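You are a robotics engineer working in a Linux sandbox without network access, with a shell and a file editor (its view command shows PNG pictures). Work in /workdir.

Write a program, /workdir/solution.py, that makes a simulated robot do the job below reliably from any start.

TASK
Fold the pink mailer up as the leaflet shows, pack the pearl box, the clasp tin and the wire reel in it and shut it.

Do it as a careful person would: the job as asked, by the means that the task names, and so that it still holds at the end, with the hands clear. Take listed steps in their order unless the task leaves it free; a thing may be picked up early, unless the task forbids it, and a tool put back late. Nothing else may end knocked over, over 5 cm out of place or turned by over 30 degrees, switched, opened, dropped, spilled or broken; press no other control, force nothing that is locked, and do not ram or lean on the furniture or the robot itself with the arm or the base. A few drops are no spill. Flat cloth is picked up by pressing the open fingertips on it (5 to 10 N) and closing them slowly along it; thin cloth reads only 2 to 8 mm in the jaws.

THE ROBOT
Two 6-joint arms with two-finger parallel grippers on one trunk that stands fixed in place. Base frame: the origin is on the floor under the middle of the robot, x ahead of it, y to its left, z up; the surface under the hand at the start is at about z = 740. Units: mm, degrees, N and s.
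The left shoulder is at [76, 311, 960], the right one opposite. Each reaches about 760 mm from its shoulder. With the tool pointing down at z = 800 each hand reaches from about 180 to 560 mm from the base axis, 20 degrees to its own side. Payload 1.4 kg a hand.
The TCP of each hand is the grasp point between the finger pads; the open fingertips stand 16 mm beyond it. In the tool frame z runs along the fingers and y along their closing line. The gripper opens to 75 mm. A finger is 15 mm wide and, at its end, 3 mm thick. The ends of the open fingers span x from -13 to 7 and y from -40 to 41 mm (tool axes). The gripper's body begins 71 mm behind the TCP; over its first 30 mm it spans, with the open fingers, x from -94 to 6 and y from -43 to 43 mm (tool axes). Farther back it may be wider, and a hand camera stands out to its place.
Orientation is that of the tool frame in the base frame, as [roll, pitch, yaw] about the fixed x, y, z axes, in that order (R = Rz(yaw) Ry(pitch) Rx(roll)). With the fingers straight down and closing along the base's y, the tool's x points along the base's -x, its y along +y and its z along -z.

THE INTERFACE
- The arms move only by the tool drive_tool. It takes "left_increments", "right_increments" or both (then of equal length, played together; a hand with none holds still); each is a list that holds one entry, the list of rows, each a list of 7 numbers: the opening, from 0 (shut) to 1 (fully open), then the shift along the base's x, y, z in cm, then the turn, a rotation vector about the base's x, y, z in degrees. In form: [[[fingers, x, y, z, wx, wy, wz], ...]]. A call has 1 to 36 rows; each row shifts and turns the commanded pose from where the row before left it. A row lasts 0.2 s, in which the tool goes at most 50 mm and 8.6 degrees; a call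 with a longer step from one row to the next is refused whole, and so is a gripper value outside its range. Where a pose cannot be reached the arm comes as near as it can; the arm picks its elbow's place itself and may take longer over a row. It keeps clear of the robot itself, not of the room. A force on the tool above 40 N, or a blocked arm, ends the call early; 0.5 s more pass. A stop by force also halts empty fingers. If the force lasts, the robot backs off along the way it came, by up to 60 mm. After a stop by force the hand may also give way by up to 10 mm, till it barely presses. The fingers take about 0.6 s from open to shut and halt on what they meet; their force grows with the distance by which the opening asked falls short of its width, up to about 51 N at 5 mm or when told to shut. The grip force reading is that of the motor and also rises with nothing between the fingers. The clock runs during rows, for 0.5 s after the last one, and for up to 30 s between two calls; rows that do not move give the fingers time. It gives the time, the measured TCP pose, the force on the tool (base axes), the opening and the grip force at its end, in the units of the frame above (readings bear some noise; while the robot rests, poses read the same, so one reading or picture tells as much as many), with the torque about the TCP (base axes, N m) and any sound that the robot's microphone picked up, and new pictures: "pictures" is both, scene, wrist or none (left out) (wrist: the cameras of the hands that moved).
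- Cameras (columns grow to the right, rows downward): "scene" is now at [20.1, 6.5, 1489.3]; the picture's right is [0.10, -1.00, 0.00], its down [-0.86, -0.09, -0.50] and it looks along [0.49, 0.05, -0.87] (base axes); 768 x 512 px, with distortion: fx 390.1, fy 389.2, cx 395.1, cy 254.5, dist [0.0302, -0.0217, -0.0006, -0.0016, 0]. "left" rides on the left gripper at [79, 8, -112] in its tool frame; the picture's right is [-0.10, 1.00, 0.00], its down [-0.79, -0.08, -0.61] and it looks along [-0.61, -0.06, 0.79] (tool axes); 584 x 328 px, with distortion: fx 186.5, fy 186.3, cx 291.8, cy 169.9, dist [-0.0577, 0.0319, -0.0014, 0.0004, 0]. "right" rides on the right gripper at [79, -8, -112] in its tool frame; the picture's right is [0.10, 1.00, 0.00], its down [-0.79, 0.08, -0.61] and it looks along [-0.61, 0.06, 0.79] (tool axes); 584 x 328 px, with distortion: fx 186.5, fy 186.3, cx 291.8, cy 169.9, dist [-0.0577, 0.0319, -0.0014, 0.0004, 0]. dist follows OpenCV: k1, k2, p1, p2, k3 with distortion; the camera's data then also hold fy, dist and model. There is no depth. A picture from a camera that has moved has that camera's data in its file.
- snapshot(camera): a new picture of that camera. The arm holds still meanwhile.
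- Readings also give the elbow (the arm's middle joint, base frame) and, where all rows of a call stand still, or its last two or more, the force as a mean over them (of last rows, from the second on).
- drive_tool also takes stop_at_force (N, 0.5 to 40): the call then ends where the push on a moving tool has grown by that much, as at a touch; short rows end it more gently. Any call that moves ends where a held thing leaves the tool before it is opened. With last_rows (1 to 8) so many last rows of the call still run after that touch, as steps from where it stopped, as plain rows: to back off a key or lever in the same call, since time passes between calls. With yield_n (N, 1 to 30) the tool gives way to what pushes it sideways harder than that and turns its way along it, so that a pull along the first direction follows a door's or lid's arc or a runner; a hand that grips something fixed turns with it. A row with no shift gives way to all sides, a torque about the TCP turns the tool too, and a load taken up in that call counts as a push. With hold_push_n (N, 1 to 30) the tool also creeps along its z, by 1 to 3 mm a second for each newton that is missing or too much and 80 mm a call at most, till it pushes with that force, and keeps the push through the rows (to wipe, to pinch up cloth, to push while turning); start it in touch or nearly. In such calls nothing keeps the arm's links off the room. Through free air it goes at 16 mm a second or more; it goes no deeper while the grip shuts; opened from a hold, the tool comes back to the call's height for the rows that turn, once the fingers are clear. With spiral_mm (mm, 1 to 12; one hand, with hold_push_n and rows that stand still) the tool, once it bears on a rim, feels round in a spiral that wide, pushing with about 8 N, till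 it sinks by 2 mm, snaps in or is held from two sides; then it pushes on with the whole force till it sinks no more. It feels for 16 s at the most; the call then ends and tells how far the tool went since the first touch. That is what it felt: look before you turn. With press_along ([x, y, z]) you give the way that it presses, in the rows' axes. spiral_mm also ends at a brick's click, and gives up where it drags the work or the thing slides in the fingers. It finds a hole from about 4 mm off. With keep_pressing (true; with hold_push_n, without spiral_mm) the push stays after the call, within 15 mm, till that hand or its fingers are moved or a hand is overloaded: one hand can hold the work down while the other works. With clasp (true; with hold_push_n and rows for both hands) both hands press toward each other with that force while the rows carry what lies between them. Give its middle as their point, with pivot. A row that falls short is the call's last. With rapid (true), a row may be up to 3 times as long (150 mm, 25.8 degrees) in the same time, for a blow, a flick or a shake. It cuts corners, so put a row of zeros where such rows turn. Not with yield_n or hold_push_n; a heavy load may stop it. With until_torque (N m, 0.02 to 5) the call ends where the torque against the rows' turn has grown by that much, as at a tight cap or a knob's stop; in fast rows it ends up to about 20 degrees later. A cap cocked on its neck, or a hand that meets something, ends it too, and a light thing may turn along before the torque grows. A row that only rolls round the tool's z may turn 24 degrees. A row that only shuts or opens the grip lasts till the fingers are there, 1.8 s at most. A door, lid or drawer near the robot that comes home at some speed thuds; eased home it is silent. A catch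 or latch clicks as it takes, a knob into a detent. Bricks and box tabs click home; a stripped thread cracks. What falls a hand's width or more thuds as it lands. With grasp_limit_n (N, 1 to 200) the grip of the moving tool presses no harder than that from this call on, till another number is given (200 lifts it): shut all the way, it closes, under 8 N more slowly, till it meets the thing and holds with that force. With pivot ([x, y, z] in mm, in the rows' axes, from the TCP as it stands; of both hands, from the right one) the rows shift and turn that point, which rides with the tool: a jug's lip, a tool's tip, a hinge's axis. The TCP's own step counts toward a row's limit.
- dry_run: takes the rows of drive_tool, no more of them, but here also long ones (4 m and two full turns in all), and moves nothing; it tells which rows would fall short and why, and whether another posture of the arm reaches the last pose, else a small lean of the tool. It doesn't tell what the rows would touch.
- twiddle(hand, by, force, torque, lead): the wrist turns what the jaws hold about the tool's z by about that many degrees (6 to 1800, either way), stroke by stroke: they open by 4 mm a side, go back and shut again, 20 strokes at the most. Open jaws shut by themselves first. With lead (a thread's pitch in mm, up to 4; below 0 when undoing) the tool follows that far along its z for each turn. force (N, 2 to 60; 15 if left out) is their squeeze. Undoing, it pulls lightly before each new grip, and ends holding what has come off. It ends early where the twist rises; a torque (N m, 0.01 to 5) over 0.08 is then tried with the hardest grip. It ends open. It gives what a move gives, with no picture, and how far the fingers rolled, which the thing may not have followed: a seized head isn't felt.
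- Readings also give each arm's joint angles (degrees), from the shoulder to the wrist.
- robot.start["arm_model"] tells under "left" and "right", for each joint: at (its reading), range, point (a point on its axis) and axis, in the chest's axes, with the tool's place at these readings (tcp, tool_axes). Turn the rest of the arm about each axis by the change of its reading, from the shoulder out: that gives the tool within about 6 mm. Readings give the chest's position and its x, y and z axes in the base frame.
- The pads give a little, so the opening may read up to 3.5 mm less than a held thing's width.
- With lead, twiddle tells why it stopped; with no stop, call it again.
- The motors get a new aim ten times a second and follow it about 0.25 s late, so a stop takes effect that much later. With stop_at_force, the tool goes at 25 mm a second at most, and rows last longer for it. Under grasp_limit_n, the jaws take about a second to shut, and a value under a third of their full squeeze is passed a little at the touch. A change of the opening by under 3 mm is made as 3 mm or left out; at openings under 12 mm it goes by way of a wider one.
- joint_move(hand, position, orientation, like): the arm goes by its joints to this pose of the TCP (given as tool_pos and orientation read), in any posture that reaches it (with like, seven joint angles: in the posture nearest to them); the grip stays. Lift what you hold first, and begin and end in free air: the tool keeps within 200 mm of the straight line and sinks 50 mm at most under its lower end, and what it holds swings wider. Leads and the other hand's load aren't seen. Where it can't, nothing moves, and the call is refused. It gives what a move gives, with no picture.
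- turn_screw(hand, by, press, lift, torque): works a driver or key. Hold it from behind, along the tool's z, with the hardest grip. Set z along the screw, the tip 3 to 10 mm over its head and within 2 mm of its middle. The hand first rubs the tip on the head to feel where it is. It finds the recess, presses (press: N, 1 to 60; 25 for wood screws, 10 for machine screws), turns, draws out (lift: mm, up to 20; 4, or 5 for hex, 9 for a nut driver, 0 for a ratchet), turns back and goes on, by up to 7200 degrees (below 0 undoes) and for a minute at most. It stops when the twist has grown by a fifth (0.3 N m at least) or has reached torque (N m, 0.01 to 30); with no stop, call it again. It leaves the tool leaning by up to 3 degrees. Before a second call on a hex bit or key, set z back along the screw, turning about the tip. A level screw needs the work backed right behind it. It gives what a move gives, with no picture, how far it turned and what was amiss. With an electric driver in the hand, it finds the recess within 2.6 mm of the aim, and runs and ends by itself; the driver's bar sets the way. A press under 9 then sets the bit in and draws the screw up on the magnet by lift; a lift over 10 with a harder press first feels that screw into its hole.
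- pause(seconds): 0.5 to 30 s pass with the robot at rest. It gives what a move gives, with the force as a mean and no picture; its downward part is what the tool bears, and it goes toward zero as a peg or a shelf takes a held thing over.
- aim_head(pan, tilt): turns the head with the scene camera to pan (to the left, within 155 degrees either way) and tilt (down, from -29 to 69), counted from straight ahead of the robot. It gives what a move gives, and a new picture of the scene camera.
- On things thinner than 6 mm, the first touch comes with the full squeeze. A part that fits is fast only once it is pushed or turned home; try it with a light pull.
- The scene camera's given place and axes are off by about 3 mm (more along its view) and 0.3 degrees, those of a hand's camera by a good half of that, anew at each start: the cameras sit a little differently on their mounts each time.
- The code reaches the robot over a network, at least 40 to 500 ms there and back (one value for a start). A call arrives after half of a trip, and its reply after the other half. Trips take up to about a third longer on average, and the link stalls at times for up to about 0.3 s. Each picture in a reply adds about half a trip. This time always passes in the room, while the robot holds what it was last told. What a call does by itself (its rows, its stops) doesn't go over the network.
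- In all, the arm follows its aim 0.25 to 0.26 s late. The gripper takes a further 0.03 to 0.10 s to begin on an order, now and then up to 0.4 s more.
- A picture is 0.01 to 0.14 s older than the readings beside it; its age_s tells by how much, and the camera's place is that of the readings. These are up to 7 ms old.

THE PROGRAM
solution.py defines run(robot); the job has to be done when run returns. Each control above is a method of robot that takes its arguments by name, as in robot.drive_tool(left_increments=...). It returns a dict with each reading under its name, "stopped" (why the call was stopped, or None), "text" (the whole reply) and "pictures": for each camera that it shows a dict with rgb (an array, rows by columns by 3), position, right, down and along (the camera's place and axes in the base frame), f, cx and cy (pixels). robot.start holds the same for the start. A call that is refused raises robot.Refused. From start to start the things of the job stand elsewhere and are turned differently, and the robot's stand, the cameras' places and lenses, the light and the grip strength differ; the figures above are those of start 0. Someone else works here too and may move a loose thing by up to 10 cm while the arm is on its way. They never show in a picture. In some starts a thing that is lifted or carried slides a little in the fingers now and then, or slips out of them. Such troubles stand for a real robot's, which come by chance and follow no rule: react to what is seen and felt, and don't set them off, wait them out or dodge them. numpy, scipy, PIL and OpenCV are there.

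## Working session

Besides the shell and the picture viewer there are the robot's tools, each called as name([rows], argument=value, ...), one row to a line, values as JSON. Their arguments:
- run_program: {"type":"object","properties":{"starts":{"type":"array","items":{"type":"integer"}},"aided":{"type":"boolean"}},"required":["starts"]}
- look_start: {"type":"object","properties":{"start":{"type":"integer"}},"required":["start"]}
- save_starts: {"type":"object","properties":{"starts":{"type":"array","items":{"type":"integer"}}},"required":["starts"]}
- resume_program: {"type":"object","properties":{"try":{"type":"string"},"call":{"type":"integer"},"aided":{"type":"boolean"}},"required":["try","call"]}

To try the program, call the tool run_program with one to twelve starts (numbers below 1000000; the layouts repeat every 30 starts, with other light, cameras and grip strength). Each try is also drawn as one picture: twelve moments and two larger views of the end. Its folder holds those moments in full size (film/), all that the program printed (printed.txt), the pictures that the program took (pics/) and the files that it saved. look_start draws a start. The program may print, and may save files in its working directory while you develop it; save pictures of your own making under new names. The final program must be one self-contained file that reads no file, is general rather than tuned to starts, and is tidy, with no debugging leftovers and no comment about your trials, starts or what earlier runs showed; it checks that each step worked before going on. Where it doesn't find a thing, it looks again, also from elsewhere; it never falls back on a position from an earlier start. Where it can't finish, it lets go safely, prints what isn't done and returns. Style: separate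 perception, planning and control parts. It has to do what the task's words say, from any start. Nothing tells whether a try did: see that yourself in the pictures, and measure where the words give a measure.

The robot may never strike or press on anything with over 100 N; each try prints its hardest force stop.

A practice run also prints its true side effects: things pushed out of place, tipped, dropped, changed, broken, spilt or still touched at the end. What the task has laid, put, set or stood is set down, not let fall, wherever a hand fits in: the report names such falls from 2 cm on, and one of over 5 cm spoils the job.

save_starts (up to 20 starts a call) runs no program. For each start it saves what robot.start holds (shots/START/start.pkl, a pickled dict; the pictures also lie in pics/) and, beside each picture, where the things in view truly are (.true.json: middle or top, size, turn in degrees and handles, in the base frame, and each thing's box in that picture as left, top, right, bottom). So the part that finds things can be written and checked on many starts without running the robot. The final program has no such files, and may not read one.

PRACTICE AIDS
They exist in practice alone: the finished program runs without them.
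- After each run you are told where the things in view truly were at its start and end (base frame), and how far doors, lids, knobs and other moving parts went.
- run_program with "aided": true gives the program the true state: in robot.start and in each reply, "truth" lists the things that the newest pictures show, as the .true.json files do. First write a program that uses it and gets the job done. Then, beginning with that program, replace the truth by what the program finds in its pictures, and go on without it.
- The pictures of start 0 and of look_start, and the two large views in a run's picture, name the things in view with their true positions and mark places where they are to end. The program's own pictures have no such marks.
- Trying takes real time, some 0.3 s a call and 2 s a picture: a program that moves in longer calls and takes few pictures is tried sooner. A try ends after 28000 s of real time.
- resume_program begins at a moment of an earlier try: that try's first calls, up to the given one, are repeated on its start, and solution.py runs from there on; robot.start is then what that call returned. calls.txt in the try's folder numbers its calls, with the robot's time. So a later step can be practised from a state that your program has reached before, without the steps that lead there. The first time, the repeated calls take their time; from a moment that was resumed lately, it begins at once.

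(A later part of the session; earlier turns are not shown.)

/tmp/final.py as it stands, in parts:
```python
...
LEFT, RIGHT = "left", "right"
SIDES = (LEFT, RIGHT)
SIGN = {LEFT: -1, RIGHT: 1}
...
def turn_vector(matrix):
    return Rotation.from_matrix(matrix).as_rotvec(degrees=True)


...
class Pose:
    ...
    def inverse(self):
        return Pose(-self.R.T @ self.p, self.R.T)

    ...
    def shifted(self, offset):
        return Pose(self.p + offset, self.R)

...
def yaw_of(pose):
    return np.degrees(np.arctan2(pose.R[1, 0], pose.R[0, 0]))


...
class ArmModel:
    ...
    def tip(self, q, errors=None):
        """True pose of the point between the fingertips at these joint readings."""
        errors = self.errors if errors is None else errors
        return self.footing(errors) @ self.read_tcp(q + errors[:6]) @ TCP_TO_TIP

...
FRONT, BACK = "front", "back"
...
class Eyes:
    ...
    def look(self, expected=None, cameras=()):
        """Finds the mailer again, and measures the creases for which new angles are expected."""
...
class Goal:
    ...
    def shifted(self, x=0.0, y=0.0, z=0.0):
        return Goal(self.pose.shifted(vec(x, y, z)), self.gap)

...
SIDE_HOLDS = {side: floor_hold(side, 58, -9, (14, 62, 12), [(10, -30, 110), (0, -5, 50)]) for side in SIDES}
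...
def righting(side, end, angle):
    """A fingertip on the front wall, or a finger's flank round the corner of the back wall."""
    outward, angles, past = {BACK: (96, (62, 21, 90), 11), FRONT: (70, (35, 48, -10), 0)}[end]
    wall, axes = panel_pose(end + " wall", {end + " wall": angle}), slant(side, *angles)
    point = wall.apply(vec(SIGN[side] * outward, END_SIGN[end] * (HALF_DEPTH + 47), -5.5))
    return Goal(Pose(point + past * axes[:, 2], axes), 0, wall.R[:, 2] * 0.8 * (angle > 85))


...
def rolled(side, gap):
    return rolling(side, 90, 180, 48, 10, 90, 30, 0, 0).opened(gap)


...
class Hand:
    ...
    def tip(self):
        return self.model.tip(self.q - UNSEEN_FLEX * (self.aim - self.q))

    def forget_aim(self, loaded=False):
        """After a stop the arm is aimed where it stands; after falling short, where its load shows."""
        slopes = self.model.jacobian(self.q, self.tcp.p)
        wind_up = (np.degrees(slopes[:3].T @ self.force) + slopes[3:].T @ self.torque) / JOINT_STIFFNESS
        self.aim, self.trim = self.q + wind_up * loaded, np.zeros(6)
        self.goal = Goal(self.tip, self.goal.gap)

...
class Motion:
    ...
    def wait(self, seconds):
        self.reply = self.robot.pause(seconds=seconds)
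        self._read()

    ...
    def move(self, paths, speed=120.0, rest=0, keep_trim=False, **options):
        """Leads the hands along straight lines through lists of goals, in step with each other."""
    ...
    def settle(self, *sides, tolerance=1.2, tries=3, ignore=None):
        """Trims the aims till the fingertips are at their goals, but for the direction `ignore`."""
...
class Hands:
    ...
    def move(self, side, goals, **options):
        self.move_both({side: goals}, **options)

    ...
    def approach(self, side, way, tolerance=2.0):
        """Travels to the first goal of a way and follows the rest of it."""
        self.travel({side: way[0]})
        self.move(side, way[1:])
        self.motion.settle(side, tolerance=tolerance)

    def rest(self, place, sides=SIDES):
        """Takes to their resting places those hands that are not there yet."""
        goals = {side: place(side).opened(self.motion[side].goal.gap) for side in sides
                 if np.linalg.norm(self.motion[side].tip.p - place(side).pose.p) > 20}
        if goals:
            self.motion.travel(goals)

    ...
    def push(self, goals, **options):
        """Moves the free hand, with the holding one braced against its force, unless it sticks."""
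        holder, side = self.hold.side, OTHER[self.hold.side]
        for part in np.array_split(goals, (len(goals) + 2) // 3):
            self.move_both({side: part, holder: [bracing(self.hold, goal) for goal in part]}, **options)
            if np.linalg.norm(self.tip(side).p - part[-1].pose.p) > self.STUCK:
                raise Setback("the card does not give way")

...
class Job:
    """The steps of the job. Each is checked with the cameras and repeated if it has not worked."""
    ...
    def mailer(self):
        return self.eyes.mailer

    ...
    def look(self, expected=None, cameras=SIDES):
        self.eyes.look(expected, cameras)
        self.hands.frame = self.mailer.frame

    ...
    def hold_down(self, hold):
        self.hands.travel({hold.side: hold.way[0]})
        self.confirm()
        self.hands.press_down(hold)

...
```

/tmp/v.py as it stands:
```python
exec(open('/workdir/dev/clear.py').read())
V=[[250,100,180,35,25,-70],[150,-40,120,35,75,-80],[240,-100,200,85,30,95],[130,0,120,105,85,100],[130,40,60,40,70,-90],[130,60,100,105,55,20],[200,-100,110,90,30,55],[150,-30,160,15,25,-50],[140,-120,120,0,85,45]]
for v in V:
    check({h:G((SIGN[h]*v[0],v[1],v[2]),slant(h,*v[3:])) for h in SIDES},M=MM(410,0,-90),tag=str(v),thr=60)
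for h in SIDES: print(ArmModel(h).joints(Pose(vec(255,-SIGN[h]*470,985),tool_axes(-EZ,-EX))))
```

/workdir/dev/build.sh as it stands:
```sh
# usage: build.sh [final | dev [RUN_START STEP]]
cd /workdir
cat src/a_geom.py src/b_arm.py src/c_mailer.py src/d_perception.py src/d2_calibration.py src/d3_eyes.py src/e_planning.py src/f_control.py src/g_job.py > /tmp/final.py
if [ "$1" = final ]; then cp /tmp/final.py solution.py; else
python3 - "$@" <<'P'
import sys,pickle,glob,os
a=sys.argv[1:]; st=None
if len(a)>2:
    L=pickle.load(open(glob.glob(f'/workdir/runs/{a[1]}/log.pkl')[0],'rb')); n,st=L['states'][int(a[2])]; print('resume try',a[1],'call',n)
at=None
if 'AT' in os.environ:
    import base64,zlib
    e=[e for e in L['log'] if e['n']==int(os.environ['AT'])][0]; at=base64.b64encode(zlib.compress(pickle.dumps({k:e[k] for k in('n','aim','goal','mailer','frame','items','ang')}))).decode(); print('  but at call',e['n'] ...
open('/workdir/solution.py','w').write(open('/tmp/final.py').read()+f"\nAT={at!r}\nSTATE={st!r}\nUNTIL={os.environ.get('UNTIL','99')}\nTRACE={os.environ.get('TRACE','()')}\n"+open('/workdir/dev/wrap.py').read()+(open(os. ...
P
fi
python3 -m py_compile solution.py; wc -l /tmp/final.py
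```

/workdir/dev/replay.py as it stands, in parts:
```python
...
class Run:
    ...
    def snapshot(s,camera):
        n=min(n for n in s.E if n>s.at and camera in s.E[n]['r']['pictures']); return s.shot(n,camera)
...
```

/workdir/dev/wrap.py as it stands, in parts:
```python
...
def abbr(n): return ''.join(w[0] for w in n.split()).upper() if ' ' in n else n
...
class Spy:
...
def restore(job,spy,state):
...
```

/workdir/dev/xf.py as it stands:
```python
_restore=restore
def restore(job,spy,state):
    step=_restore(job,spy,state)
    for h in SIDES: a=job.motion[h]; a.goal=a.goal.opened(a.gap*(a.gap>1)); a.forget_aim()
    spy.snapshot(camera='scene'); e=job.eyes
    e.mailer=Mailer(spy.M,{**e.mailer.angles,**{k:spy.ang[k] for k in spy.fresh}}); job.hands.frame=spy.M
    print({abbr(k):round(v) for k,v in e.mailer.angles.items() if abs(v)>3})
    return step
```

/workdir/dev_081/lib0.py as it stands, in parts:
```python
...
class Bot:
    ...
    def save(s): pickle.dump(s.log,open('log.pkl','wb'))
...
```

View /tmp/a.png

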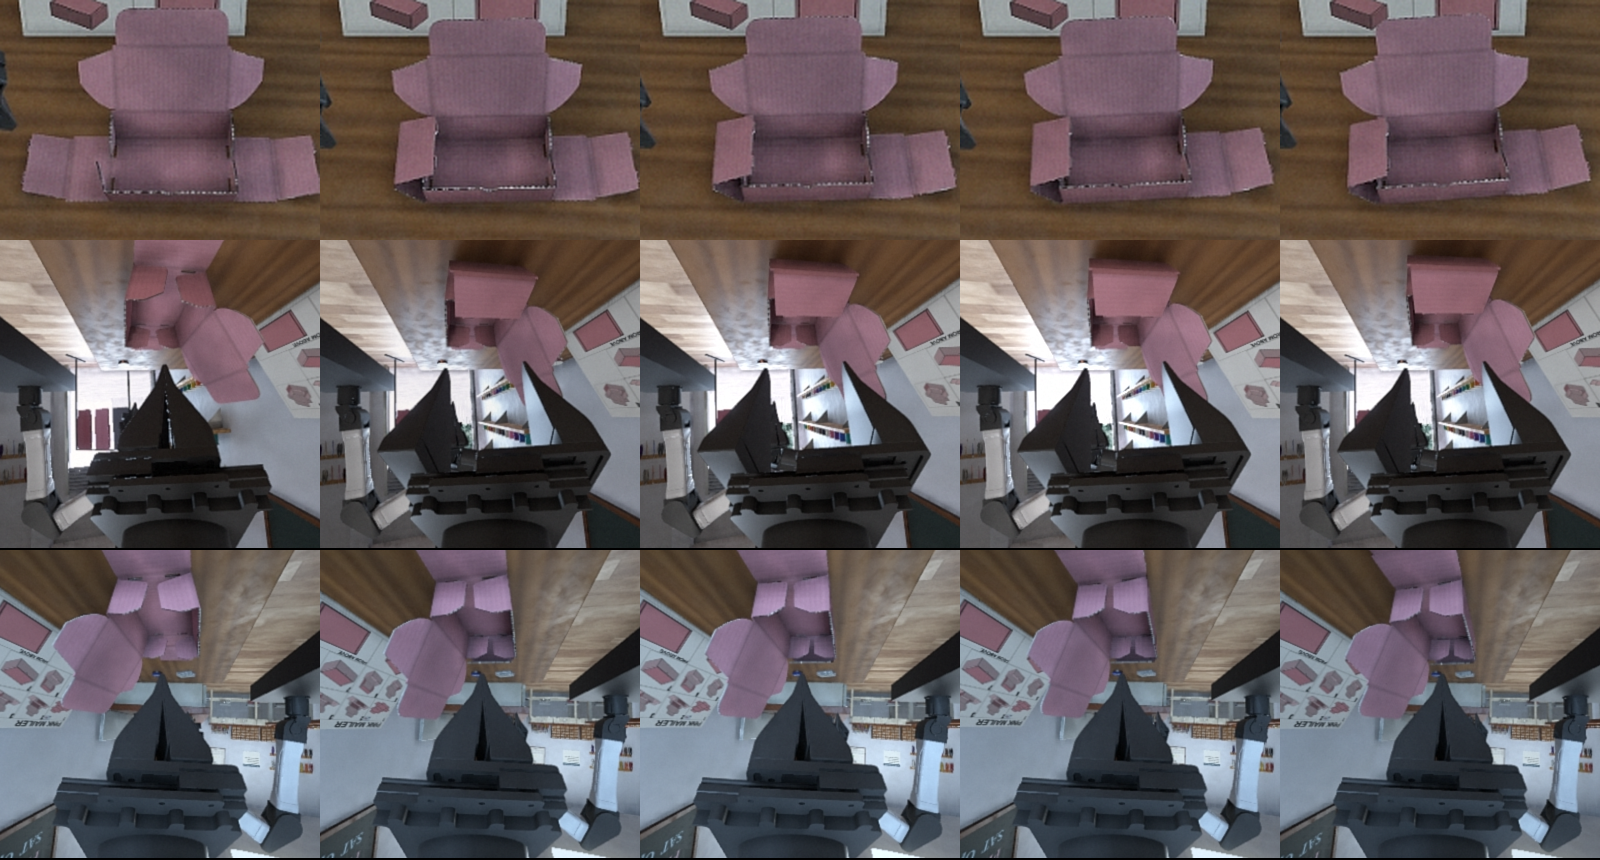

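```bash
cd /workdir && sed -n '/^44[0-9] /,/^53[0-9] /p' runs/155_start99/calls.txt | awk '{printf "%s:%s:%s ", $1,$2,substr($4,1,5)}'; echo; UNTIL=7 sh dev/build.sh dev
```

```text
440:1020.1:drive 441:1021.3:drive 442:1022.3:drive 443:1023.3:drive 444:1024.3:drive 445:1025.3:drive 446:1026.3:drive 447:1027.3:drive 448:1028.3:drive 449:1029.3:drive 450:1030.8:drive 451:1036.4:drive 452:1040.8:drive 453:1042.0:drive 454:1043.0:drive 455:1044.0:drive 456:1045.0:drive 457:1046.0:drive 458:1047.0:drive 459:1048.0:drive 460:1049.0:drive 461:1050.4:drive 462:1054.6:drive 463:1058.2:drive 464:1059.2:drive 465:1060.4:drive 466:1061.4:drive 467:1062.8:drive 468:1065.4:drive 469:1067.2:drive 470:1069.2:drive 471:1073.7:drive 472:1075.3:drive 473:1076.3:drive 474:1077.3:drive 475:1078.3:drive 476:1081.9:pause 477:1085.2:drive 478:1086.6:drive 479:1090.0:drive 480:1091.6:drive 481:1093.6:drive 482:1094.6:drive 483:1095.6:drive 484:1096.6:drive 485:1099.2:drive 486:1100.6:drive 487:1104.0:drive 488:1105.6:drive 489:1107.2:drive 490:1108.2:drive 491:1109.2:drive 492:1110.2:drive 493:1113.0:drive 494:1114.4:drive 495:1117.8:drive 496:1119.4:drive 497:1121.0:drive 498:1122.0:drive 499:1123.0:drive 500:1124.0:drive 501:1125.6:drive 502:1127.5:drive 503:1131.8:drive 504:1133.7:drive 505:1136.0:drive 506:1140.5:drive 507:1140.6:snaps 508:1141.6:snaps 509:1141.7:snaps 510:1148.6:drive 511:1148.7:snaps 512:1150.5:drive 513:1151.5:drive 514:1152.7:drive 515:1158.5:drive 516:1159.7:drive 517:1160.7:drive 518:1161.7:drive 519:1162.7:drive 520:1163.7:drive 521:1164.7:drive 522:1165.7:drive 523:1166.7:drive 524:1167.7:drive 525:1169.1:drive 526:1175.0:drive 527:1179.4:drive 528:1180.6:drive 529:1181.6:drive 530:1182.8:drive 
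2397 /tmp/final.py
```

run_program(starts=[99], aided=true)

```text
start 99: the program ran to its end; ended at 1243 s after 560 calls; force stops 1, the hardest at 40 N; side effects: none; picture: runs/156_start99/film.png
truly, at the start (base frame, mm): pink mailer middle [456.0, -15.0, 741.0], turned 61.0 degrees; pearl box middle [421.0, 261.0, 748.0], turned 63.0 degrees; pink mailer inside top [452.0, -13.0, 743.0], turned 61.0 degrees; clasp tin middle [632.0, 221.0, 748.0], turned 170.0 degrees; wire reel middle [372.0, -323.0, 748.0], turned -161.0 degrees; pink mailer left back ear middle [321.0, -77.0, 741.0], turned to 0.0 degrees (shut 90.0, open 0.0); pink mailer left outer wall middle [392.0, -128.0, 741.0], turned to -0.0 degrees (shut 90.0, open 0.0); pink mailer left wall top middle [375.0, -158.0, 741.0], turned to 0.0 degrees (shut 90.0, open 0.0); pink mailer left inner wall middle [358.0, -188.0, 741.0], turned to 0.0 degrees (shut 90.0, open 0.0); pink mailer left lid wing middle [249.0, -25.0, 741.0], turned to 0.0 degrees (shut 90.0, open 0.0); pink mailer back wall middle [379.0, 29.0, 741.0], turned to -0.0 degrees (shut 90.0, open 0.0); pink mailer left front ear middle [472.0, -162.0, 741.0], turned to -0.0 degrees (shut 90.0, open 0.0); pink mailer lid middle [303.0, 71.0, 741.0], turned to -0.0 degrees (shut 90.0, open 0.0); pink mailer front wall middle [532.0, -58.0, 741.0], turned to 0.0 degrees (shut 90.0, open 0.0); pink mailer tuck flap middle [231.0, 111.0, 741.0], turned to -0.0 degrees (shut 90.0, open 0.0); pink mailer right back ear middle [439.0, 132.0, 741.0], turned to 0.0 degrees (shut 90.0, open 0.0)
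truly, at the end (base frame, mm): pink mailer middle [446.0, 3.0, 741.0], turned -91.0 degrees; pearl box middle [420.0, 441.0, 748.0], turned 21.0 degrees; pink mailer inside top [450.0, 3.0, 743.0], turned -91.0 degrees; clasp tin middle [544.0, 439.0, 748.0], turned -165.0 degrees; wire reel middle [355.0, -424.0, 748.0], turned 180.0 degrees; pink mailer left lid wing middle [524.0, 112.0, 857.0], turned to 0.2 degrees (shut 90.0, open 0.0); pink mailer left wall top middle [447.0, 98.0, 805.0], turned to 80.5 degrees (shut 90.0, open 0.0); pink mailer right lid wing middle [527.0, -108.0, 855.0], turned to -14.8 degrees (shut 90.0, open 0.0); pink mailer right inner wall middle [443.0, -195.0, 752.0], turned to 18.5 degrees (shut 90.0, open 0.0); pink mailer right front ear middle [412.0, -94.0, 773.0], turned to 84.0 degrees (shut 90.0, open 0.0); pink mailer left outer wall middle [447.0, 101.0, 773.0], turned to 89.6 degrees (shut 90.0, open 0.0); pink mailer left inner wall middle [447.0, 94.0, 775.0], turned to 98.7 degrees (shut 90.0, open 0.0); pink mailer right wall top middle [444.0, -162.0, 742.0], turned to -0.2 degrees (shut 90.0, open 0.0); pink mailer right back ear middle [477.0, -93.0, 773.0], turned to 88.8 degrees (shut 90.0, open 0.0); pink mailer right outer wall middle [444.0, -127.0, 742.0], turned to 0.4 degrees (shut 90.0, open 0.0); pink mailer lid middle [523.0, 2.0, 856.0], turned to -17.2 degrees (shut 90.0, open 0.0)
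truly, parts that move: pink mailer left back ear turns from 90 (shut) to 0 (open) degrees: 0 at the start, -63.3 to 156.3 on the way, 89.5 at the end; pink mailer left outer wall turns from 90 (shut) to 0 (open) degrees: -0 at the start, -0.1 to 90.4 on the way, 89.6 at the end; pink mailer left wall top turns from 90 (shut) to 0 (open) degrees: 0 at the start, -0.3 to 98 on the way, 80.5 at the end; pink mailer left inner wall turns from 90 (shut) to 0 (open) degrees: 0 at the start, 0 to 111.2 on the way, 98.7 at the end; pink mailer left lid wing turns from 90 (shut) to 0 (open) degrees: 0 at the start, 0 to 0.3 on the way, 0.2 at the end; pink mailer back wall turns from 90 (shut) to 0 (open) degrees: -0 at the start, -0.1 to 156.5 on the way, 87.9 at the end; pink mailer left front ear turns from 90 (shut) to 0 (open) degrees: -0 at the start, -27.7 to 167.2 on the way, 89.5 at the end; pink mailer lid turns from 90 (shut) to 0 (open) degrees: -0 at the start, -38.3 to 4.5 on the way, -17.2 at the end
 redo 108 front wall stays flat FW 5/6
 ! 475 snap_tabs stopped in row 6 (right hand): the force on the tool passed its limit at 40 N (the readings are from after the
 setback 475 snap_tabs stopped in row 6 (right hand): the force on the tool passed 
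 ! 548 snap_tabs heard: click, click
DONE calls 560 t 1242 cpu 60
```

```bash
cd /workdir && tail -8 runs/156_start99/verbose.txt | cut -c1-220; python3 dev/v.py 156_start99 436 560 lr BW,FW,LOW,LWT,LIW,LBE,LFE | cut -c1-200 | awk 'NR<=200' | grep -v "right_wal"
```

```text
433 attempt [434.  -1.] -91 d[-3. -1.] 0 t0 RBE 91/89 RFE 89/90 BW 83/80 FW 77/76 lid -21/-17
-- 7 rolling and locking the left side wall 433 1018.5
 setback 475 snap_tabs ('stopped in row 6 (right hand): the force on the tool passed its limit at 40 N (the readings are from after the stop); the commanded pose is now the measured one',)
485 attempt [424.  -2.] -87 d[-3. -2.] 0 t0 LOW 52/51 LWT 27/56 LIW 88/57 BW 88/85 FW 86/87 lid -22/-17 LLW -3/0
494 take_front_wall [441.  -1.] -90 d[-1. -2.] -0 t0
498 bring_to [440.  -1.] -90 d[-2. -2.] 1 t0
560 attempt [443.   1.] -91 d[-3. -2.] 0 t0 LOW 89/90 LWT 74/80 LIW 82/99 BW 91/88 FW 88/88 lid -22/-17 LLW -2/0
-- 8 rolling and locking the right side wall 560 1241.6
436 hold_down l[-199 -50 193] e[2 -4 3] F[1 0 1] g1 r[61 -7 11] e[3 2 2] F[1 0 -2] g0
437 hold_down l[-199 -50 193] e[2 -4 3] F[0 0 0] g1 r[59 -9 9] e[1 0 0] F[-1 1 0] g0
438 hold_down l[-199 -50 193] e[2 -4 3] F[0 -1 0] g1 r[59 -10 6] e[1 -1 3] F[-2 1 -4] g0
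439 hold_down l[-199 -50 193] e[2 -4 3] F[0 -1 0] g1 r[59 -9 6] e[1 0 3] F[-3 5 -20] g0
459 roll_side l[-253 -11 72] e[2 -3 2] F[-2 2 -1] g1 r[59 -8 6] e[1 1 3] F[-1 1 -14] g0
460 roll_side l[-253 -6 70] e[2 2 0] F[-3 4 -1] g1 r[59 -8 6] e[1 1 3] F[0 1 -14] g0
461 roll_side l[-245 -4 7] e[0 4 -1] F[1 -1 0] g1 r[59 -8 6] e[1 1 3] F[0 1 -13] g0
462 roll_side l[-243 -11 5] e[2 -3 -3] F[0 2 -2] g1 r[59 -8 6] e[1 1 3] F[0 1 -15] g0
463 roll_side l[-245 -9 7] e[0 -1 -1] F[1 -1 2] g1 r[59 -8 6] e[1 1 3] F[-1 0 -14] g0
464 roll_side l[-245 -9 7] e[0 -1 -1] F[0 -1 0] g1 r[59 -8 6] e[1 1 3] F[0 1 -14] g0
465 roll_side l[-220 -7 9] e[-3 1 1] F[1 0 1] g1 r[59 -8 6] e[1 1 3] F[0 2 -14] g0
466 roll_side l[-178 -5 73] e[-2 3 -4] F[2 -1 0] g1 r[59 -8 6] e[1 1 3] F[-1 2 -14] g0
467 roll_side l[-136 -5 80] e[-1 3 -1] F[2 3 -2] g30 r[59 -8 6] e[1 1 3] F[-2 2 -15] g0
468 roll_side l[-102 -3 65] e[0 0 -1] F[1 -3 1] g58 r[59 -8 6] e[1 1 3] F[0 2 -12] g0
469 roll_side l[-76 0 38] e[6 7 4] F[3 3 -3] g42 r[59 -9 6] e[1 0 3] F[-1 1 -15] g0
470 roll_side l[-81 -1 23] e[4 7 3] F[2 1 -3] g33 r[59 -9 6] e[1 0 3] F[0 2 -11] g0
471 roll_side l[-80 -2 22] e[5 6 1] F[1 -1 -2] g33 r[59 -9 6] e[1 0 3] F[-1 2 -11] g0
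472 roll_side l[-81 -9 17] e[4 -1 -3] F[-2 -4 0] g33 r[59 -9 6] e[1 0 3] F[0 2 -12] g0
473 roll_side l[-84 -16 14] e[1 -8 -6] F[0 2 0] g33 r[59 -9 6] e[1 0 3] F[-1 2 -12] g0
474 roll_side l[-85 -15 14] e[0 -7 -6] F[0 -1 -1] g33 r[59 -9 6] e[1 0 3] F[-1 2 -12] g0
475 snap_tabs l[-90 -14 16] e[4 -6 -1] F[2 2 0] g9 r[53 0 13] e[-5 9 10] F[0 0 0] g0
476 attempt l[-93 -14 15] e[-2 0 0] F[0 1 0] g21 r[56 -4 8] e[1 -2 -1] F[0 0 0] g0
477 attempt l[-97 -51 111] e[-4 -1 -1] F[0 0 1] g21 r[56 -4 8] e[1 -2 -1] F[0 0 0] g0
478 attempt l[-205 -46 190] e[-4 0 0] F[0 0 1] g21 r[56 -5 8] e[1 -2 -2] F[1 0 -1] g0
479 attempt l[-205 -46 190] e[-4 0 0] F[0 0 0] g21 r[59 -9 5] e[3 -5 -3] F[-1 0 -1] g0
480 attempt l[-205 -46 190] e[-4 0 0] F[0 0 0] g21 r[74 -47 107] e[6 -8 -6] F[2 -3 0] g0
481 attempt l[-205 -46 190] e[-4 0 0] F[-1 -1 0] g21 r[205 -49 183] e[6 -7 -7] F[0 -1 0] g0
482 attempt l[-205 -46 190] e[-4 0 0] F[1 0 1] g21 r[198 -45 190] e[-1 -3 0] F[1 3 2] g0 => [427, 0] -87 t0 BW85 FW87 LBE88 LFE88 LIW57 LOW51 LWT56
486 take_fron l[-208 -23 190] e[-4 0 0] F[-1 0 0] g21 r[94 -62 88] e[1 -5 -1] F[0 4 0] g36 => [427, 0] -87 t0 BW85 FW86 LBE88? LFE88? LIW57 LOW51? LWT56
488 take_fron l[-208 -23 190] e[-4 0 0] F[0 -1 0] g21 r[43 -62 41] e[1 -5 1] F[-1 1 0] g36
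489 take_fron l[-208 -23 190] e[-4 0 0] F[0 -1 0] g21 r[41 -57 40] e[-1 0 0] F[0 1 -2] g36
490 take_fron l[-207 -23 190] e[-4 0 0] F[0 0 1] g21 r[40 -55 41] e[-2 2 1] F[0 0 0] g3
491 take_fron l[-204 -50 190] e[-4 0 0] F[0 0 0] g21 r[43 -61 40] e[1 -4 0] F[-1 3 -1] g3
492 take_fron l[-204 -50 190] e[-4 0 0] F[-1 1 1] g21 r[42 -57 41] e[0 0 1] F[-1 1 0] g3
493 take_fron l[-204 -50 190] e[-4 0 0] F[0 -1 0] g21 r[42 -57 40] e[0 0 0] F[-2 3 -10] g3 => [442, 1] -90 t0 BW84 FW90 LBE88? LFE88 LIW57 LOW51? LWT56?
495 bring_to l[-205 -50 190] e[-4 0 0] F[0 -1 0] g21 r[41 -60 40] e[0 -3 0] F[1 -1 0] g36
496 bring_to l[-205 -50 190] e[-4 0 0] F[0 0 0] g21 r[93 -63 91] e[1 -6 3] F[1 -1 2] g36
497 bring_to l[-205 -50 190] e[-4 0 0] F[0 0 1] g21 r[202 -52 191] e[3 -1 1] F[1 1 1] g36 => [442, 1] -91 t0 BW84 FW87 LBE88 LFE88 LIW57 LOW51 LWT56
499 hold_down l[-206 -51 191] e[-5 0 1] F[0 0 1] g21 r[69 -40 116] e[1 -1 3] F[-3 2 0] g0
500 hold_down l[-206 -51 191] e[-5 0 1] F[-1 -1 -1] g21 r[67 -40 110] e[-1 -1 -3] F[-3 4 0] g0 => [442, 1] -91 t0 BW84 FW87 LBE88? LFE88? LIW57 LOW51? LWT56
502 hold_down l[-206 -51 191] e[-5 0 1] F[-1 1 0] g21 r[56 -9 6] e[-2 0 -3] F[1 0 -1] g0
503 hold_down l[-206 -51 191] e[-5 0 1] F[0 0 1] g21 r[57 -10 6] e[-1 -1 -3] F[1 -1 0] g0
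504 hold_down l[-206 -51 191] e[-5 0 1] F[0 -1 1] g21 r[60 -10 7] e[2 -1 -2] F[1 -1 0] g0
505 hold_down l[-206 -51 191] e[-5 0 1] F[0 0 0] g21 r[59 -9 8] e[1 0 -1] F[0 1 1] g0
506 hold_down l[-206 -51 191] e[-5 0 1] F[0 0 0] g21 r[59 -11 5] e[1 -2 2] F[0 0 -4] g0
507 hold_down l[-206 -51 191] e[-5 0 1] F[0 0 1] g21 r[59 -10 5] e[1 -1 2] F[-2 2 -13] g0
534 roll_side l[-178 -23 94] e[-2 1 1] F[1 -1 1] g65 r[56 -8 6] e[-2 1 3] F[-1 2 -17] g0
535 roll_side l[-127 0 60] e[-1 2 1] F[1 3 -2] g65 r[56 -8 6] e[-2 1 3] F[0 2 -17] g0
536 roll_side l[-127 0 59] e[-1 2 0] F[0 -1 0] g65 r[56 -8 6] e[-2 1 3] F[-1 2 -18] g0
537 roll_side l[-125 -3 57] e[0 0 -1] F[0 0 0] g65 r[56 -8 6] e[-2 1 3] F[-2 2 -17] g0
538 roll_side l[-125 -3 57] e[0 -1 -2] F[0 0 1] g65 r[56 -8 6] e[-2 1 3] F[-1 2 -16] g0
539 roll_side l[-85 -3 54] e[-8 0 -6] F[2 1 1] g54 r[56 -8 6] e[-2 1 3] F[-2 2 -17] g0
540 roll_side l[-81 -5 48] e[-3 1 1] F[2 2 -2] g48 r[56 -8 6] e[-2 1 3] F[-1 3 -15] g0
541 roll_side l[-90 -13 15] e[-4 -5 -7] F[-1 0 -2] g34 r[56 -8 6] e[-2 1 3] F[-1 2 -17] g0
542 roll_side l[-88 -14 16] e[-1 -6 -7] F[-1 1 0] g34 r[56 -8 6] e[-2 1 3] F[0 1 -16] g0
543 roll_side l[-87 -11 19] e[-1 -3 -3] F[-1 -1 0] g34 r[56 -8 6] e[-2 1 3] F[-1 2 -16] g0
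544 roll_side l[-87 -10 21] e[0 -2 -1] F[0 0 0] g34 r[56 -8 6] e[-2 1 3] F[0 1 -16] g0
545 roll_side l[-87 -10 21] e[0 -2 -1] F[0 -1 0] g34 r[56 -8 6] e[-2 1 3] F[0 2 -15] g0
546 snap_tabs l[-97 -2 24] e[-2 6 7] F[-1 0 0] g8 r[57 -8 6] e[-1 1 3] F[-1 2 -16] g0
547 snap_tabs l[-96 -3 24] e[-1 5 7] F[0 0 0] g9 r[57 -8 6] e[-1 1 3] F[-1 1 -16] g0
548 snap_tabs l[-97 0 18] e[-2 8 1] F[0 6 -12] g9 r[57 -8 6] e[-1 1 3] F[-2 1 -15] g0
549 snap_tabs l[-96 -1 18] e[-1 7 2] F[0 -1 1] g9 r[57 -8 6] e[-1 1 3] F[-3 3 -18] g0
550 snap_tabs l[-96 -1 19] e[-1 7 3] F[-1 -1 2] g30 r[57 -8 6] e[-1 1 3] F[-1 2 -16] g0
551 roll_side l[-96 0 19] e[-1 8 3] F[-1 -2 2] g30 r[57 -8 6] e[-1 1 3] F[-1 3 -16] g0
552 roll_side l[-127 -45 105] e[-2 1 -1] F[1 3 1] g30 r[56 -8 6] e[-2 1 3] F[-3 2 -15] g0
553 finish l[-202 -51 191] e[-1 1 1] F[-1 2 2] g30 r[56 -8 6] e[-2 1 3] F[-1 2 -15] g0
554 finish l[-202 -51 192] e[-2 0 2] F[-1 0 1] g30 r[55 -8 6] e[-1 0 1] F[0 1 0] g0
555 finish l[-202 -51 192] e[-2 1 2] F[-1 1 0] g30 r[66 -41 111] e[-2 -2 -2] F[-1 0 1] g0
556 finish l[-202 -51 192] e[-2 1 2] F[0 1 0] g30 r[198 -51 188] e[-2 -2 -2] F[0 -2 0] g0
557 finish l[-202 -51 192] e[-2 1 2] F[-1 1 1] g30 r[200 -50 191] e[0 -1 1] F[-1 -1 0] g0 => [446, 3] -91 t0 BW88 FW88 LBE90 LFE90 LIW99 LOW90 LWT80
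```

```bash
cd /workdir && grep -n snapshot runs/155_start99/calls.txt | tail -22 | awk '{printf "%s ", $1}'; echo; cat > dev/xp.py <<'P'
def run(robot):
    spy=Spy(robot); job=Job(spy); spy.job=job; restore(job,spy,STATE)
    for c in ('scene','left','right'):
        spy.ang={}; spy.snapshot(camera=c); print(c,{abbr(k):round(spy.ang[k]) for k in spy.fresh},spy.M and (spy.M.p,round(yaw_of(spy.M))), spy.raw and spy.raw['tilt'])
    F=spy.M or job.mailer.frame
    for h in SIDES:
        H=job.motion[h]; H.forget_aim(loaded=True); t=F.inverse()@H.tip; print(h,t.p,'F',F.R.T@H.force,'gap',H.gap,'twist',turn_vector(t.R@rolled(h,0).pose.R.T))
    print(rolled(LEFT,0).pose.p)
P
EXP=dev/xp.py sh dev/build.sh dev 156_start99 7
```

```text
393:393 394:394 396:396 431:431 432:432 433:433 435:435 507:507 508:508 509:509 511:511 582:582 583:583 584:584 586:586 661:661 662:662 663:663 665:665 741:741 742:742 743:743 
resume try 156_start99 call 433
2397 /tmp/final.py
```

resume_program(try="155_start99", call=479, aided=true)

```text
start 99: the program ran to its end; ended at 1091 s after 3 calls; force stops 0; side effects: mailer is still touched; mailer left side is still touched; mailer left inner is still touched; picture: runs/157_start99/film.png
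truly, at the start (base frame, mm): pink mailer middle [456.0, -15.0, 741.0], turned 61.0 degrees; pearl box middle [421.0, 261.0, 748.0], turned 63.0 degrees; pink mailer inside top [452.0, -13.0, 743.0], turned 61.0 degrees; clasp tin middle [632.0, 221.0, 748.0], turned 170.0 degrees; wire reel middle [372.0, -323.0, 748.0], turned -161.0 degrees; pink mailer left back ear middle [321.0, -77.0, 741.0], turned to 0.0 degrees (shut 90.0, open 0.0); pink mailer left outer wall middle [392.0, -128.0, 741.0], turned to -0.0 degrees (shut 90.0, open 0.0); pink mailer left wall top middle [375.0, -158.0, 741.0], turned to 0.0 degrees (shut 90.0, open 0.0); pink mailer left inner wall middle [358.0, -188.0, 741.0], turned to 0.0 degrees (shut 90.0, open 0.0); pink mailer left lid wing middle [249.0, -25.0, 741.0], turned to 0.0 degrees (shut 90.0, open 0.0); pink mailer back wall middle [379.0, 29.0, 741.0], turned to -0.0 degrees (shut 90.0, open 0.0); pink mailer left front ear middle [472.0, -162.0, 741.0], turned to -0.0 degrees (shut 90.0, open 0.0); pink mailer lid middle [303.0, 71.0, 741.0], turned to -0.0 degrees (shut 90.0, open 0.0); pink mailer front wall middle [532.0, -58.0, 741.0], turned to 0.0 degrees (shut 90.0, open 0.0); pink mailer tuck flap middle [231.0, 111.0, 741.0], turned to -0.0 degrees (shut 90.0, open 0.0); pink mailer right back ear middle [439.0, 132.0, 741.0], turned to 0.0 degrees (shut 90.0, open 0.0)
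truly, at the end (base frame, mm): pink mailer middle [435.0, 3.0, 741.0], turned -90.0 degrees; pearl box middle [421.0, 443.0, 748.0], turned 22.0 degrees; pink mailer inside top [439.0, 3.0, 743.0], turned -90.0 degrees; clasp tin middle [546.0, 439.0, 748.0], turned -165.0 degrees; pink mailer left outer wall middle [436.0, 101.0, 773.0], turned to 90.2 degrees (shut 90.0, open 0.0); pink mailer left inner wall middle [436.0, 95.0, 776.0], turned to 116.2 degrees (shut 90.0, open 0.0); pink mailer left front ear middle [400.0, 98.0, 775.0], turned to 89.8 degrees (shut 90.0, open 0.0); pink mailer right front ear middle [398.0, -91.0, 775.0], turned to 92.7 degrees (shut 90.0, open 0.0); pink mailer left wall top middle [436.0, 98.0, 806.0], turned to 63.6 degrees (shut 90.0, open 0.0); pink mailer right back ear middle [467.0, -92.0, 773.0], turned to 90.0 degrees (shut 90.0, open 0.0); pink mailer right outer wall middle [434.0, -127.0, 742.0], turned to 0.0 degrees (shut 90.0, open 0.0); pink mailer front wall middle [374.0, 3.0, 772.0], turned to 82.0 degrees (shut 90.0, open 0.0); pink mailer back wall middle [493.0, 2.0, 773.0], turned to 87.0 degrees (shut 90.0, open 0.0); pink mailer right wall top middle [434.0, -162.0, 742.0], turned to 0.3 degrees (shut 90.0, open 0.0); pink mailer left lid wing middle [514.0, 112.0, 857.0], turned to 0.2 degrees (shut 90.0, open 0.0); pink mailer right inner wall middle [433.0, -195.0, 751.0], turned to 17.0 degrees (shut 90.0, open 0.0)
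truly, parts that move: pink mailer left back ear turns from 90 (shut) to 0 (open) degrees: 0 at the start, -53.4 to 156.7 on the way, 89.8 at the end; pink mailer left outer wall turns from 90 (shut) to 0 (open) degrees: -0 at the start, -0.1 to 90.4 on the way, 90.2 at the end; pink mailer left wall top turns from 90 (shut) to 0 (open) degrees: 0 at the start, -0.2 to 65 on the way, 63.6 at the end; pink mailer left inner wall turns from 90 (shut) to 0 (open) degrees: 0 at the start, -0.3 to 116.9 on the way, 116.2 at the end; pink mailer left lid wing turns from 90 (shut) to 0 (open) degrees: 0 at the start, 0 to 0.3 on the way, 0.2 at the end; pink mailer back wall turns from 90 (shut) to 0 (open) degrees: -0 at the start, -0.1 to 153.6 on the way, 87 at the end; pink mailer left front ear turns from 90 (shut) to 0 (open) degrees: -0 at the start, -21.5 to 166.7 on the way, 89.8 at the end; pink mailer lid turns from 90 (shut) to 0 (open) degrees: -0 at the start, -36 to 3.8 on the way, -16.1 at the end
scene {'LBE': 90, 'ROW': 0, 'RWT': 0, 'LWT': 64, 'LIW': 116, 'RBE': 90, 'FW': 82, 'LFE': 90, 'BW': 87, 'RFE': 93, 'LOW': 90} (array([435.,   3., 740.]), -90) 0
left {'LBE': 90, 'ROW': 0, 'RWT': 0, 'LWT': 64, 'LIW': 116, 'RBE': 90, 'FW': 82, 'LFE': 90, 'BW': 87, 'RFE': 93, 'LOW': 90} (array([435.,   3., 740.]), -90) 0
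right {'ROW': 0, 'RWT': 0, 'RIW': 17, 'LWT': 64, 'LIW': 116, 'RBE': 90, 'FW': 82, 'LLW': 0, 'LFE': 90, 'BW': 87, 'lid': -16, 'RFE': 93, 'LOW': 90} (array([435.,   3., 740.]), -90) 0
left [-93. -11.  11.] F [ -3.   3. -13.] gap 9.0 twist [-0.  0. -0.]
right [ 58. -14.   6.] F [ -1.   2. -15.] gap 0.0 twist [-3.  6.  3.]
[-95.  -8.  17.]
```

resume_program(try="155_start99", call=476, aided=true)

```text
start 99: the program ran to its end; ended at 1082 s after 3 calls; force stops 0; side effects: mailer is still touched; mailer left side is still touched; mailer left inner is still touched; picture: runs/158_start99/film.png
truly, at the start (base frame, mm): pink mailer middle [456.0, -15.0, 741.0], turned 61.0 degrees; pearl box middle [421.0, 261.0, 748.0], turned 63.0 degrees; pink mailer inside top [452.0, -13.0, 743.0], turned 61.0 degrees; clasp tin middle [632.0, 221.0, 748.0], turned 170.0 degrees; wire reel middle [372.0, -323.0, 748.0], turned -161.0 degrees; pink mailer left back ear middle [321.0, -77.0, 741.0], turned to 0.0 degrees (shut 90.0, open 0.0); pink mailer left outer wall middle [392.0, -128.0, 741.0], turned to -0.0 degrees (shut 90.0, open 0.0); pink mailer left wall top middle [375.0, -158.0, 741.0], turned to 0.0 degrees (shut 90.0, open 0.0); pink mailer left inner wall middle [358.0, -188.0, 741.0], turned to 0.0 degrees (shut 90.0, open 0.0); pink mailer left lid wing middle [249.0, -25.0, 741.0], turned to 0.0 degrees (shut 90.0, open 0.0); pink mailer back wall middle [379.0, 29.0, 741.0], turned to -0.0 degrees (shut 90.0, open 0.0); pink mailer left front ear middle [472.0, -162.0, 741.0], turned to -0.0 degrees (shut 90.0, open 0.0); pink mailer lid middle [303.0, 71.0, 741.0], turned to -0.0 degrees (shut 90.0, open 0.0); pink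 mailer front wall middle [532.0, -58.0, 741.0], turned to 0.0 degrees (shut 90.0, open 0.0); pink mailer tuck flap middle [231.0, 111.0, 741.0], turned to -0.0 degrees (shut 90.0, open 0.0); pink mailer right back ear middle [439.0, 132.0, 741.0], turned to 0.0 degrees (shut 90.0, open 0.0)
truly, at the end (base frame, mm): pink mailer middle [435.0, 2.0, 741.0], turned -90.0 degrees; pearl box middle [421.0, 443.0, 748.0], turned 22.0 degrees; pink mailer inside top [439.0, 2.0, 743.0], turned -90.0 degrees; clasp tin middle [546.0, 439.0, 748.0], turned -165.0 degrees; pink mailer left inner wall middle [435.0, 83.0, 780.0], turned to 93.5 degrees (shut 90.0, open 0.0); pink mailer left outer wall middle [435.0, 101.0, 773.0], turned to 88.5 degrees (shut 90.0, open 0.0); pink mailer left front ear middle [399.0, 98.0, 775.0], turned to 89.2 degrees (shut 90.0, open 0.0); pink mailer left wall top middle [435.0, 99.0, 806.0], turned to 62.2 degrees (shut 90.0, open 0.0); pink mailer right front ear middle [398.0, -91.0, 775.0], turned to 92.7 degrees (shut 90.0, open 0.0); pink mailer right back ear middle [467.0, -93.0, 773.0], turned to 90.0 degrees (shut 90.0, open 0.0); pink mailer right outer wall middle [434.0, -128.0, 742.0], turned to 0.0 degrees (shut 90.0, open 0.0); pink mailer front wall middle [374.0, 2.0, 772.0], turned to 82.0 degrees (shut 90.0, open 0.0); pink mailer back wall middle [493.0, 2.0, 773.0], turned to 87.0 degrees (shut 90.0, open 0.0); pink mailer right wall top middle [433.0, -163.0, 742.0], turned to 0.3 degrees (shut 90.0, open 0.0); pink mailer left lid wing middle [513.0, 112.0, 857.0], turned to 0.2 degrees (shut 90.0, open 0.0); pink mailer right inner wall middle [433.0, -196.0, 751.0], turned to 17.0 degrees (shut 90.0, open 0.0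)
truly, parts that move: pink mailer left back ear turns from 90 (shut) to 0 (open) degrees: 0 at the start, -53.4 to 156.7 on the way, 90.1 at the end; pink mailer left outer wall turns from 90 (shut) to 0 (open) degrees: -0 at the start, -0.1 to 90.4 on the way, 88.5 at the end; pink mailer left wall top turns from 90 (shut) to 0 (open) degrees: 0 at the start, -0.2 to 65 on the way, 62.2 at the end; pink mailer left inner wall turns from 90 (shut) to 0 (open) degrees: 0 at the start, -0.3 to 93.5 on the way, 93.5 at the end; pink mailer left lid wing turns from 90 (shut) to 0 (open) degrees: 0 at the start, 0 to 0.3 on the way, 0.2 at the end; pink mailer back wall turns from 90 (shut) to 0 (open) degrees: -0 at the start, -0.1 to 153.6 on the way, 87 at the end; pink mailer left front ear turns from 90 (shut) to 0 (open) degrees: -0 at the start, -21.5 to 166.7 on the way, 89.2 at the end; pink mailer lid turns from 90 (shut) to 0 (open) degrees: -0 at the start, -36 to 3.8 on the way, -16.1 at the end
scene {'LWT': 62, 'LFE': 89, 'RBE': 90, 'FW': 82, 'LIW': 94, 'LBE': 90, 'LOW': 88, 'BW': 87, 'ROW': 0, 'RFE': 93, 'RWT': 0} (array([435.,   2., 740.]), -90) 0
left {'LWT': 62, 'LFE': 89, 'RBE': 90, 'FW': 82, 'LIW': 94, 'LBE': 90, 'LOW': 88, 'BW': 87, 'ROW': 0, 'RFE': 93, 'RWT': 0} (array([435.,   2., 740.]), -90) 0
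right {'LWT': 62, 'LFE': 89, 'RBE': 90, 'FW': 82, 'lid': -16, 'LIW': 94, 'LOW': 88, 'BW': 87, 'ROW': 0, 'RIW': 17, 'LLW': 0, 'RFE': 93, 'RWT': 0} (array([435.,   2., 740.]), -90) 0
left [-81. -14.  20.] F [-1. -2. -0.] gap 33.3 twist [-0. -0. -1.]
right [ 58. -14.   6.] F [ -1.   2. -16.] gap 0.0 twist [-3.  6.  3.]
[-95.  -8.  17.]
```

```bash
cd /workdir && sed -n '/^51[2-9] /,/^582 /p' runs/155_start99/calls.txt | awk '{printf "%s:%.1f%s ", $1,$2-p,($4=="drive_tool"?"":$4); p=$2}'; python3 - <<'P'
import glob
from PIL import Image
r=sorted(glob.glob('/workdir/runs/157_start99/pics/*.png'));print(r)
S=Image.new('RGB',(1536,660))
S.paste(Image.open([f for f in r if 'scene' in f][-1]).crop((270,170,510,370)).resize((720,600),Image.LANCZOS),(0,0))
S.paste(Image.open([f for f in r if 'left' in f][-1]),(730,0)); S.paste(Image.open([f for f in r if 'right' in f][-1]),(730,330)); S.save('/tmp/a.png')
P
```

```text
512:1150.5 513:1.0 514:1.2 515:5.8 516:1.2 517:1.0 518:1.0 519:1.0 520:1.0 521:1.0 522:1.0 523:1.0 524:1.0 525:1.4 526:5.9 527:4.4 528:1.2 529:1.0 530:1.2 531:1.0 532:1.0 533:1.0 534:1.0 535:1.0 536:1.0 537:1.0 538:1.4 539:4.2 540:3.8 541:1.2 542:1.0 543:1.0 544:1.0 545:2.2 546:2.8 547:2.0 548:1.0 549:1.0 550:1.0 551:3.6pause 552:7.7 553:1.4 554:3.4 555:1.6 556:1.6 557:1.0 558:1.0 559:1.0 560:2.8 561:1.4 562:3.4 563:1.6 564:1.6 565:1.0 566:1.1 567:1.0 568:2.9 569:1.4 570:3.4 571:1.6 572:1.6 573:1.0 574:1.2 575:1.0 576:1.6 577:1.8 578:4.6 579:1.8 580:2.3 581:4.4 582:0.0snapshot ['/workdir/runs/157_start99/pics/533_scene.png', '/workdir/runs/157_start99/pics/534_left.png', '/workdir/runs/157_start99/pics/535_right.png']
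```

View /tmp/a.png

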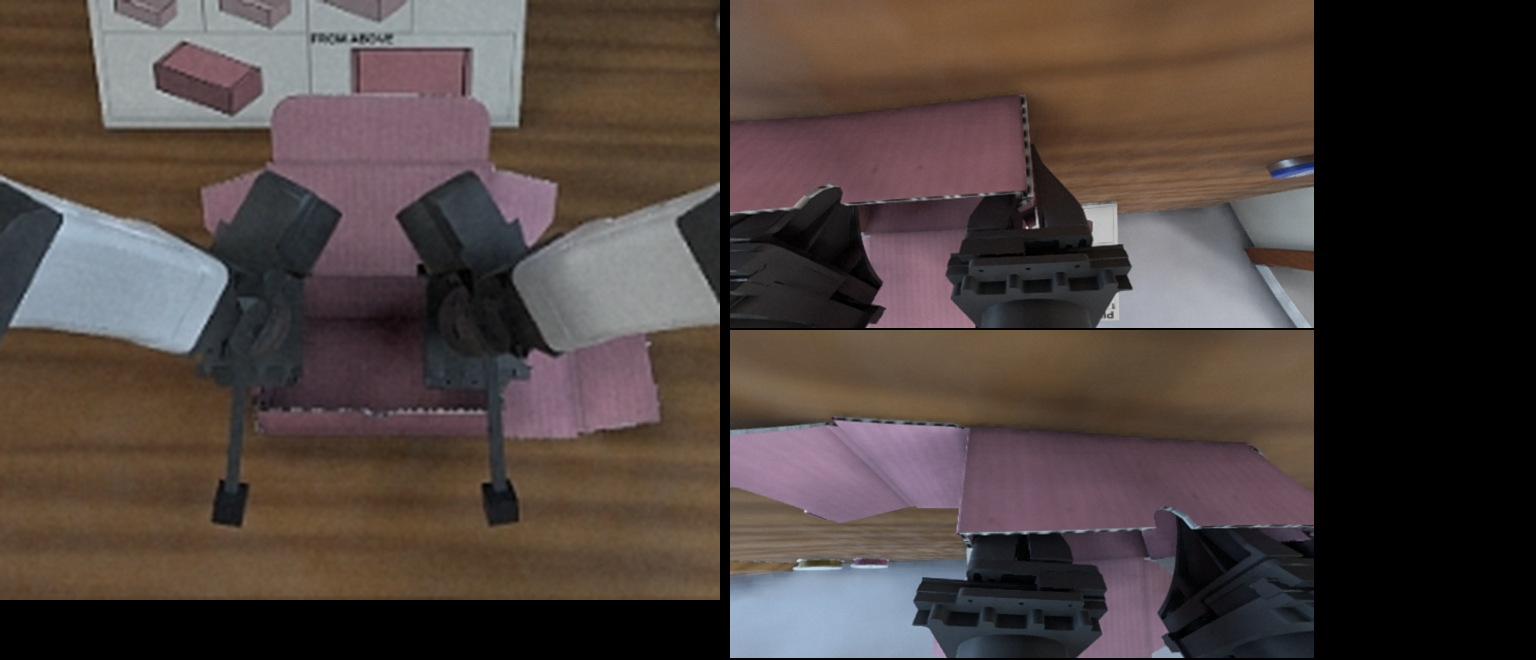

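```bash
cd /workdir && cat dev/xf.py > dev/xq.py && cat >> dev/xq.py <<'P'
def run(robot):
    spy=Spy(robot); job=Job(spy); spy.job=job; restore(job,spy,STATE); job.look()
    def say(t):
        spy.snapshot(camera='scene'); print(t,{abbr(k):round(spy.ang[k],1) for k in ('front wall','back wall','left front ear','right front ear','left back ear','right back ear')},spy.M.p[:2],round(yaw_of(spy.M)))
    self=job; side=LEFT
    self.hands.rest(gate); self.hold_down(SIDE_HOLDS[RIGHT]); say('held')
    for end,tops in ((FRONT,(88,91,94,98)),(BACK,(86,90,94))):
      s, start, done = SIGN[side], righting(side, end, 60), righting(side, end, 74)
      clear = {BACK: (s * 65, -15, 10), FRONT: (s * 20, -10, 60)}[end]
      self.hands.approach(side, [start.shifted(*clear), start], 3)
      for top in tops:
        self.hands.push([righting(side, end, angle) for angle in (70, top - 6)], speed=50)
        self.motion.settle(side)
        self.hands.move(side, [righting(side, end, top)], speed=20, keep_trim=True)
        self.motion.settle(side); r=self.motion.reply
        say(f'{end} at {top} e{self.hands.tip(side).p-righting(side,end,top).pose.p}')
        self.hands.push([done]); self.motion.wait(3); say('   after')
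      self.hands.push([done.shifted(*clear)]); self.hands.rest(gate, [side])
    self.motion.wait(20); say('later')
P
EXP=dev/xq.py sh dev/build.sh dev 156_start99 7
```

```text
resume try 156_start99 call 433
2397 /tmp/final.py
```

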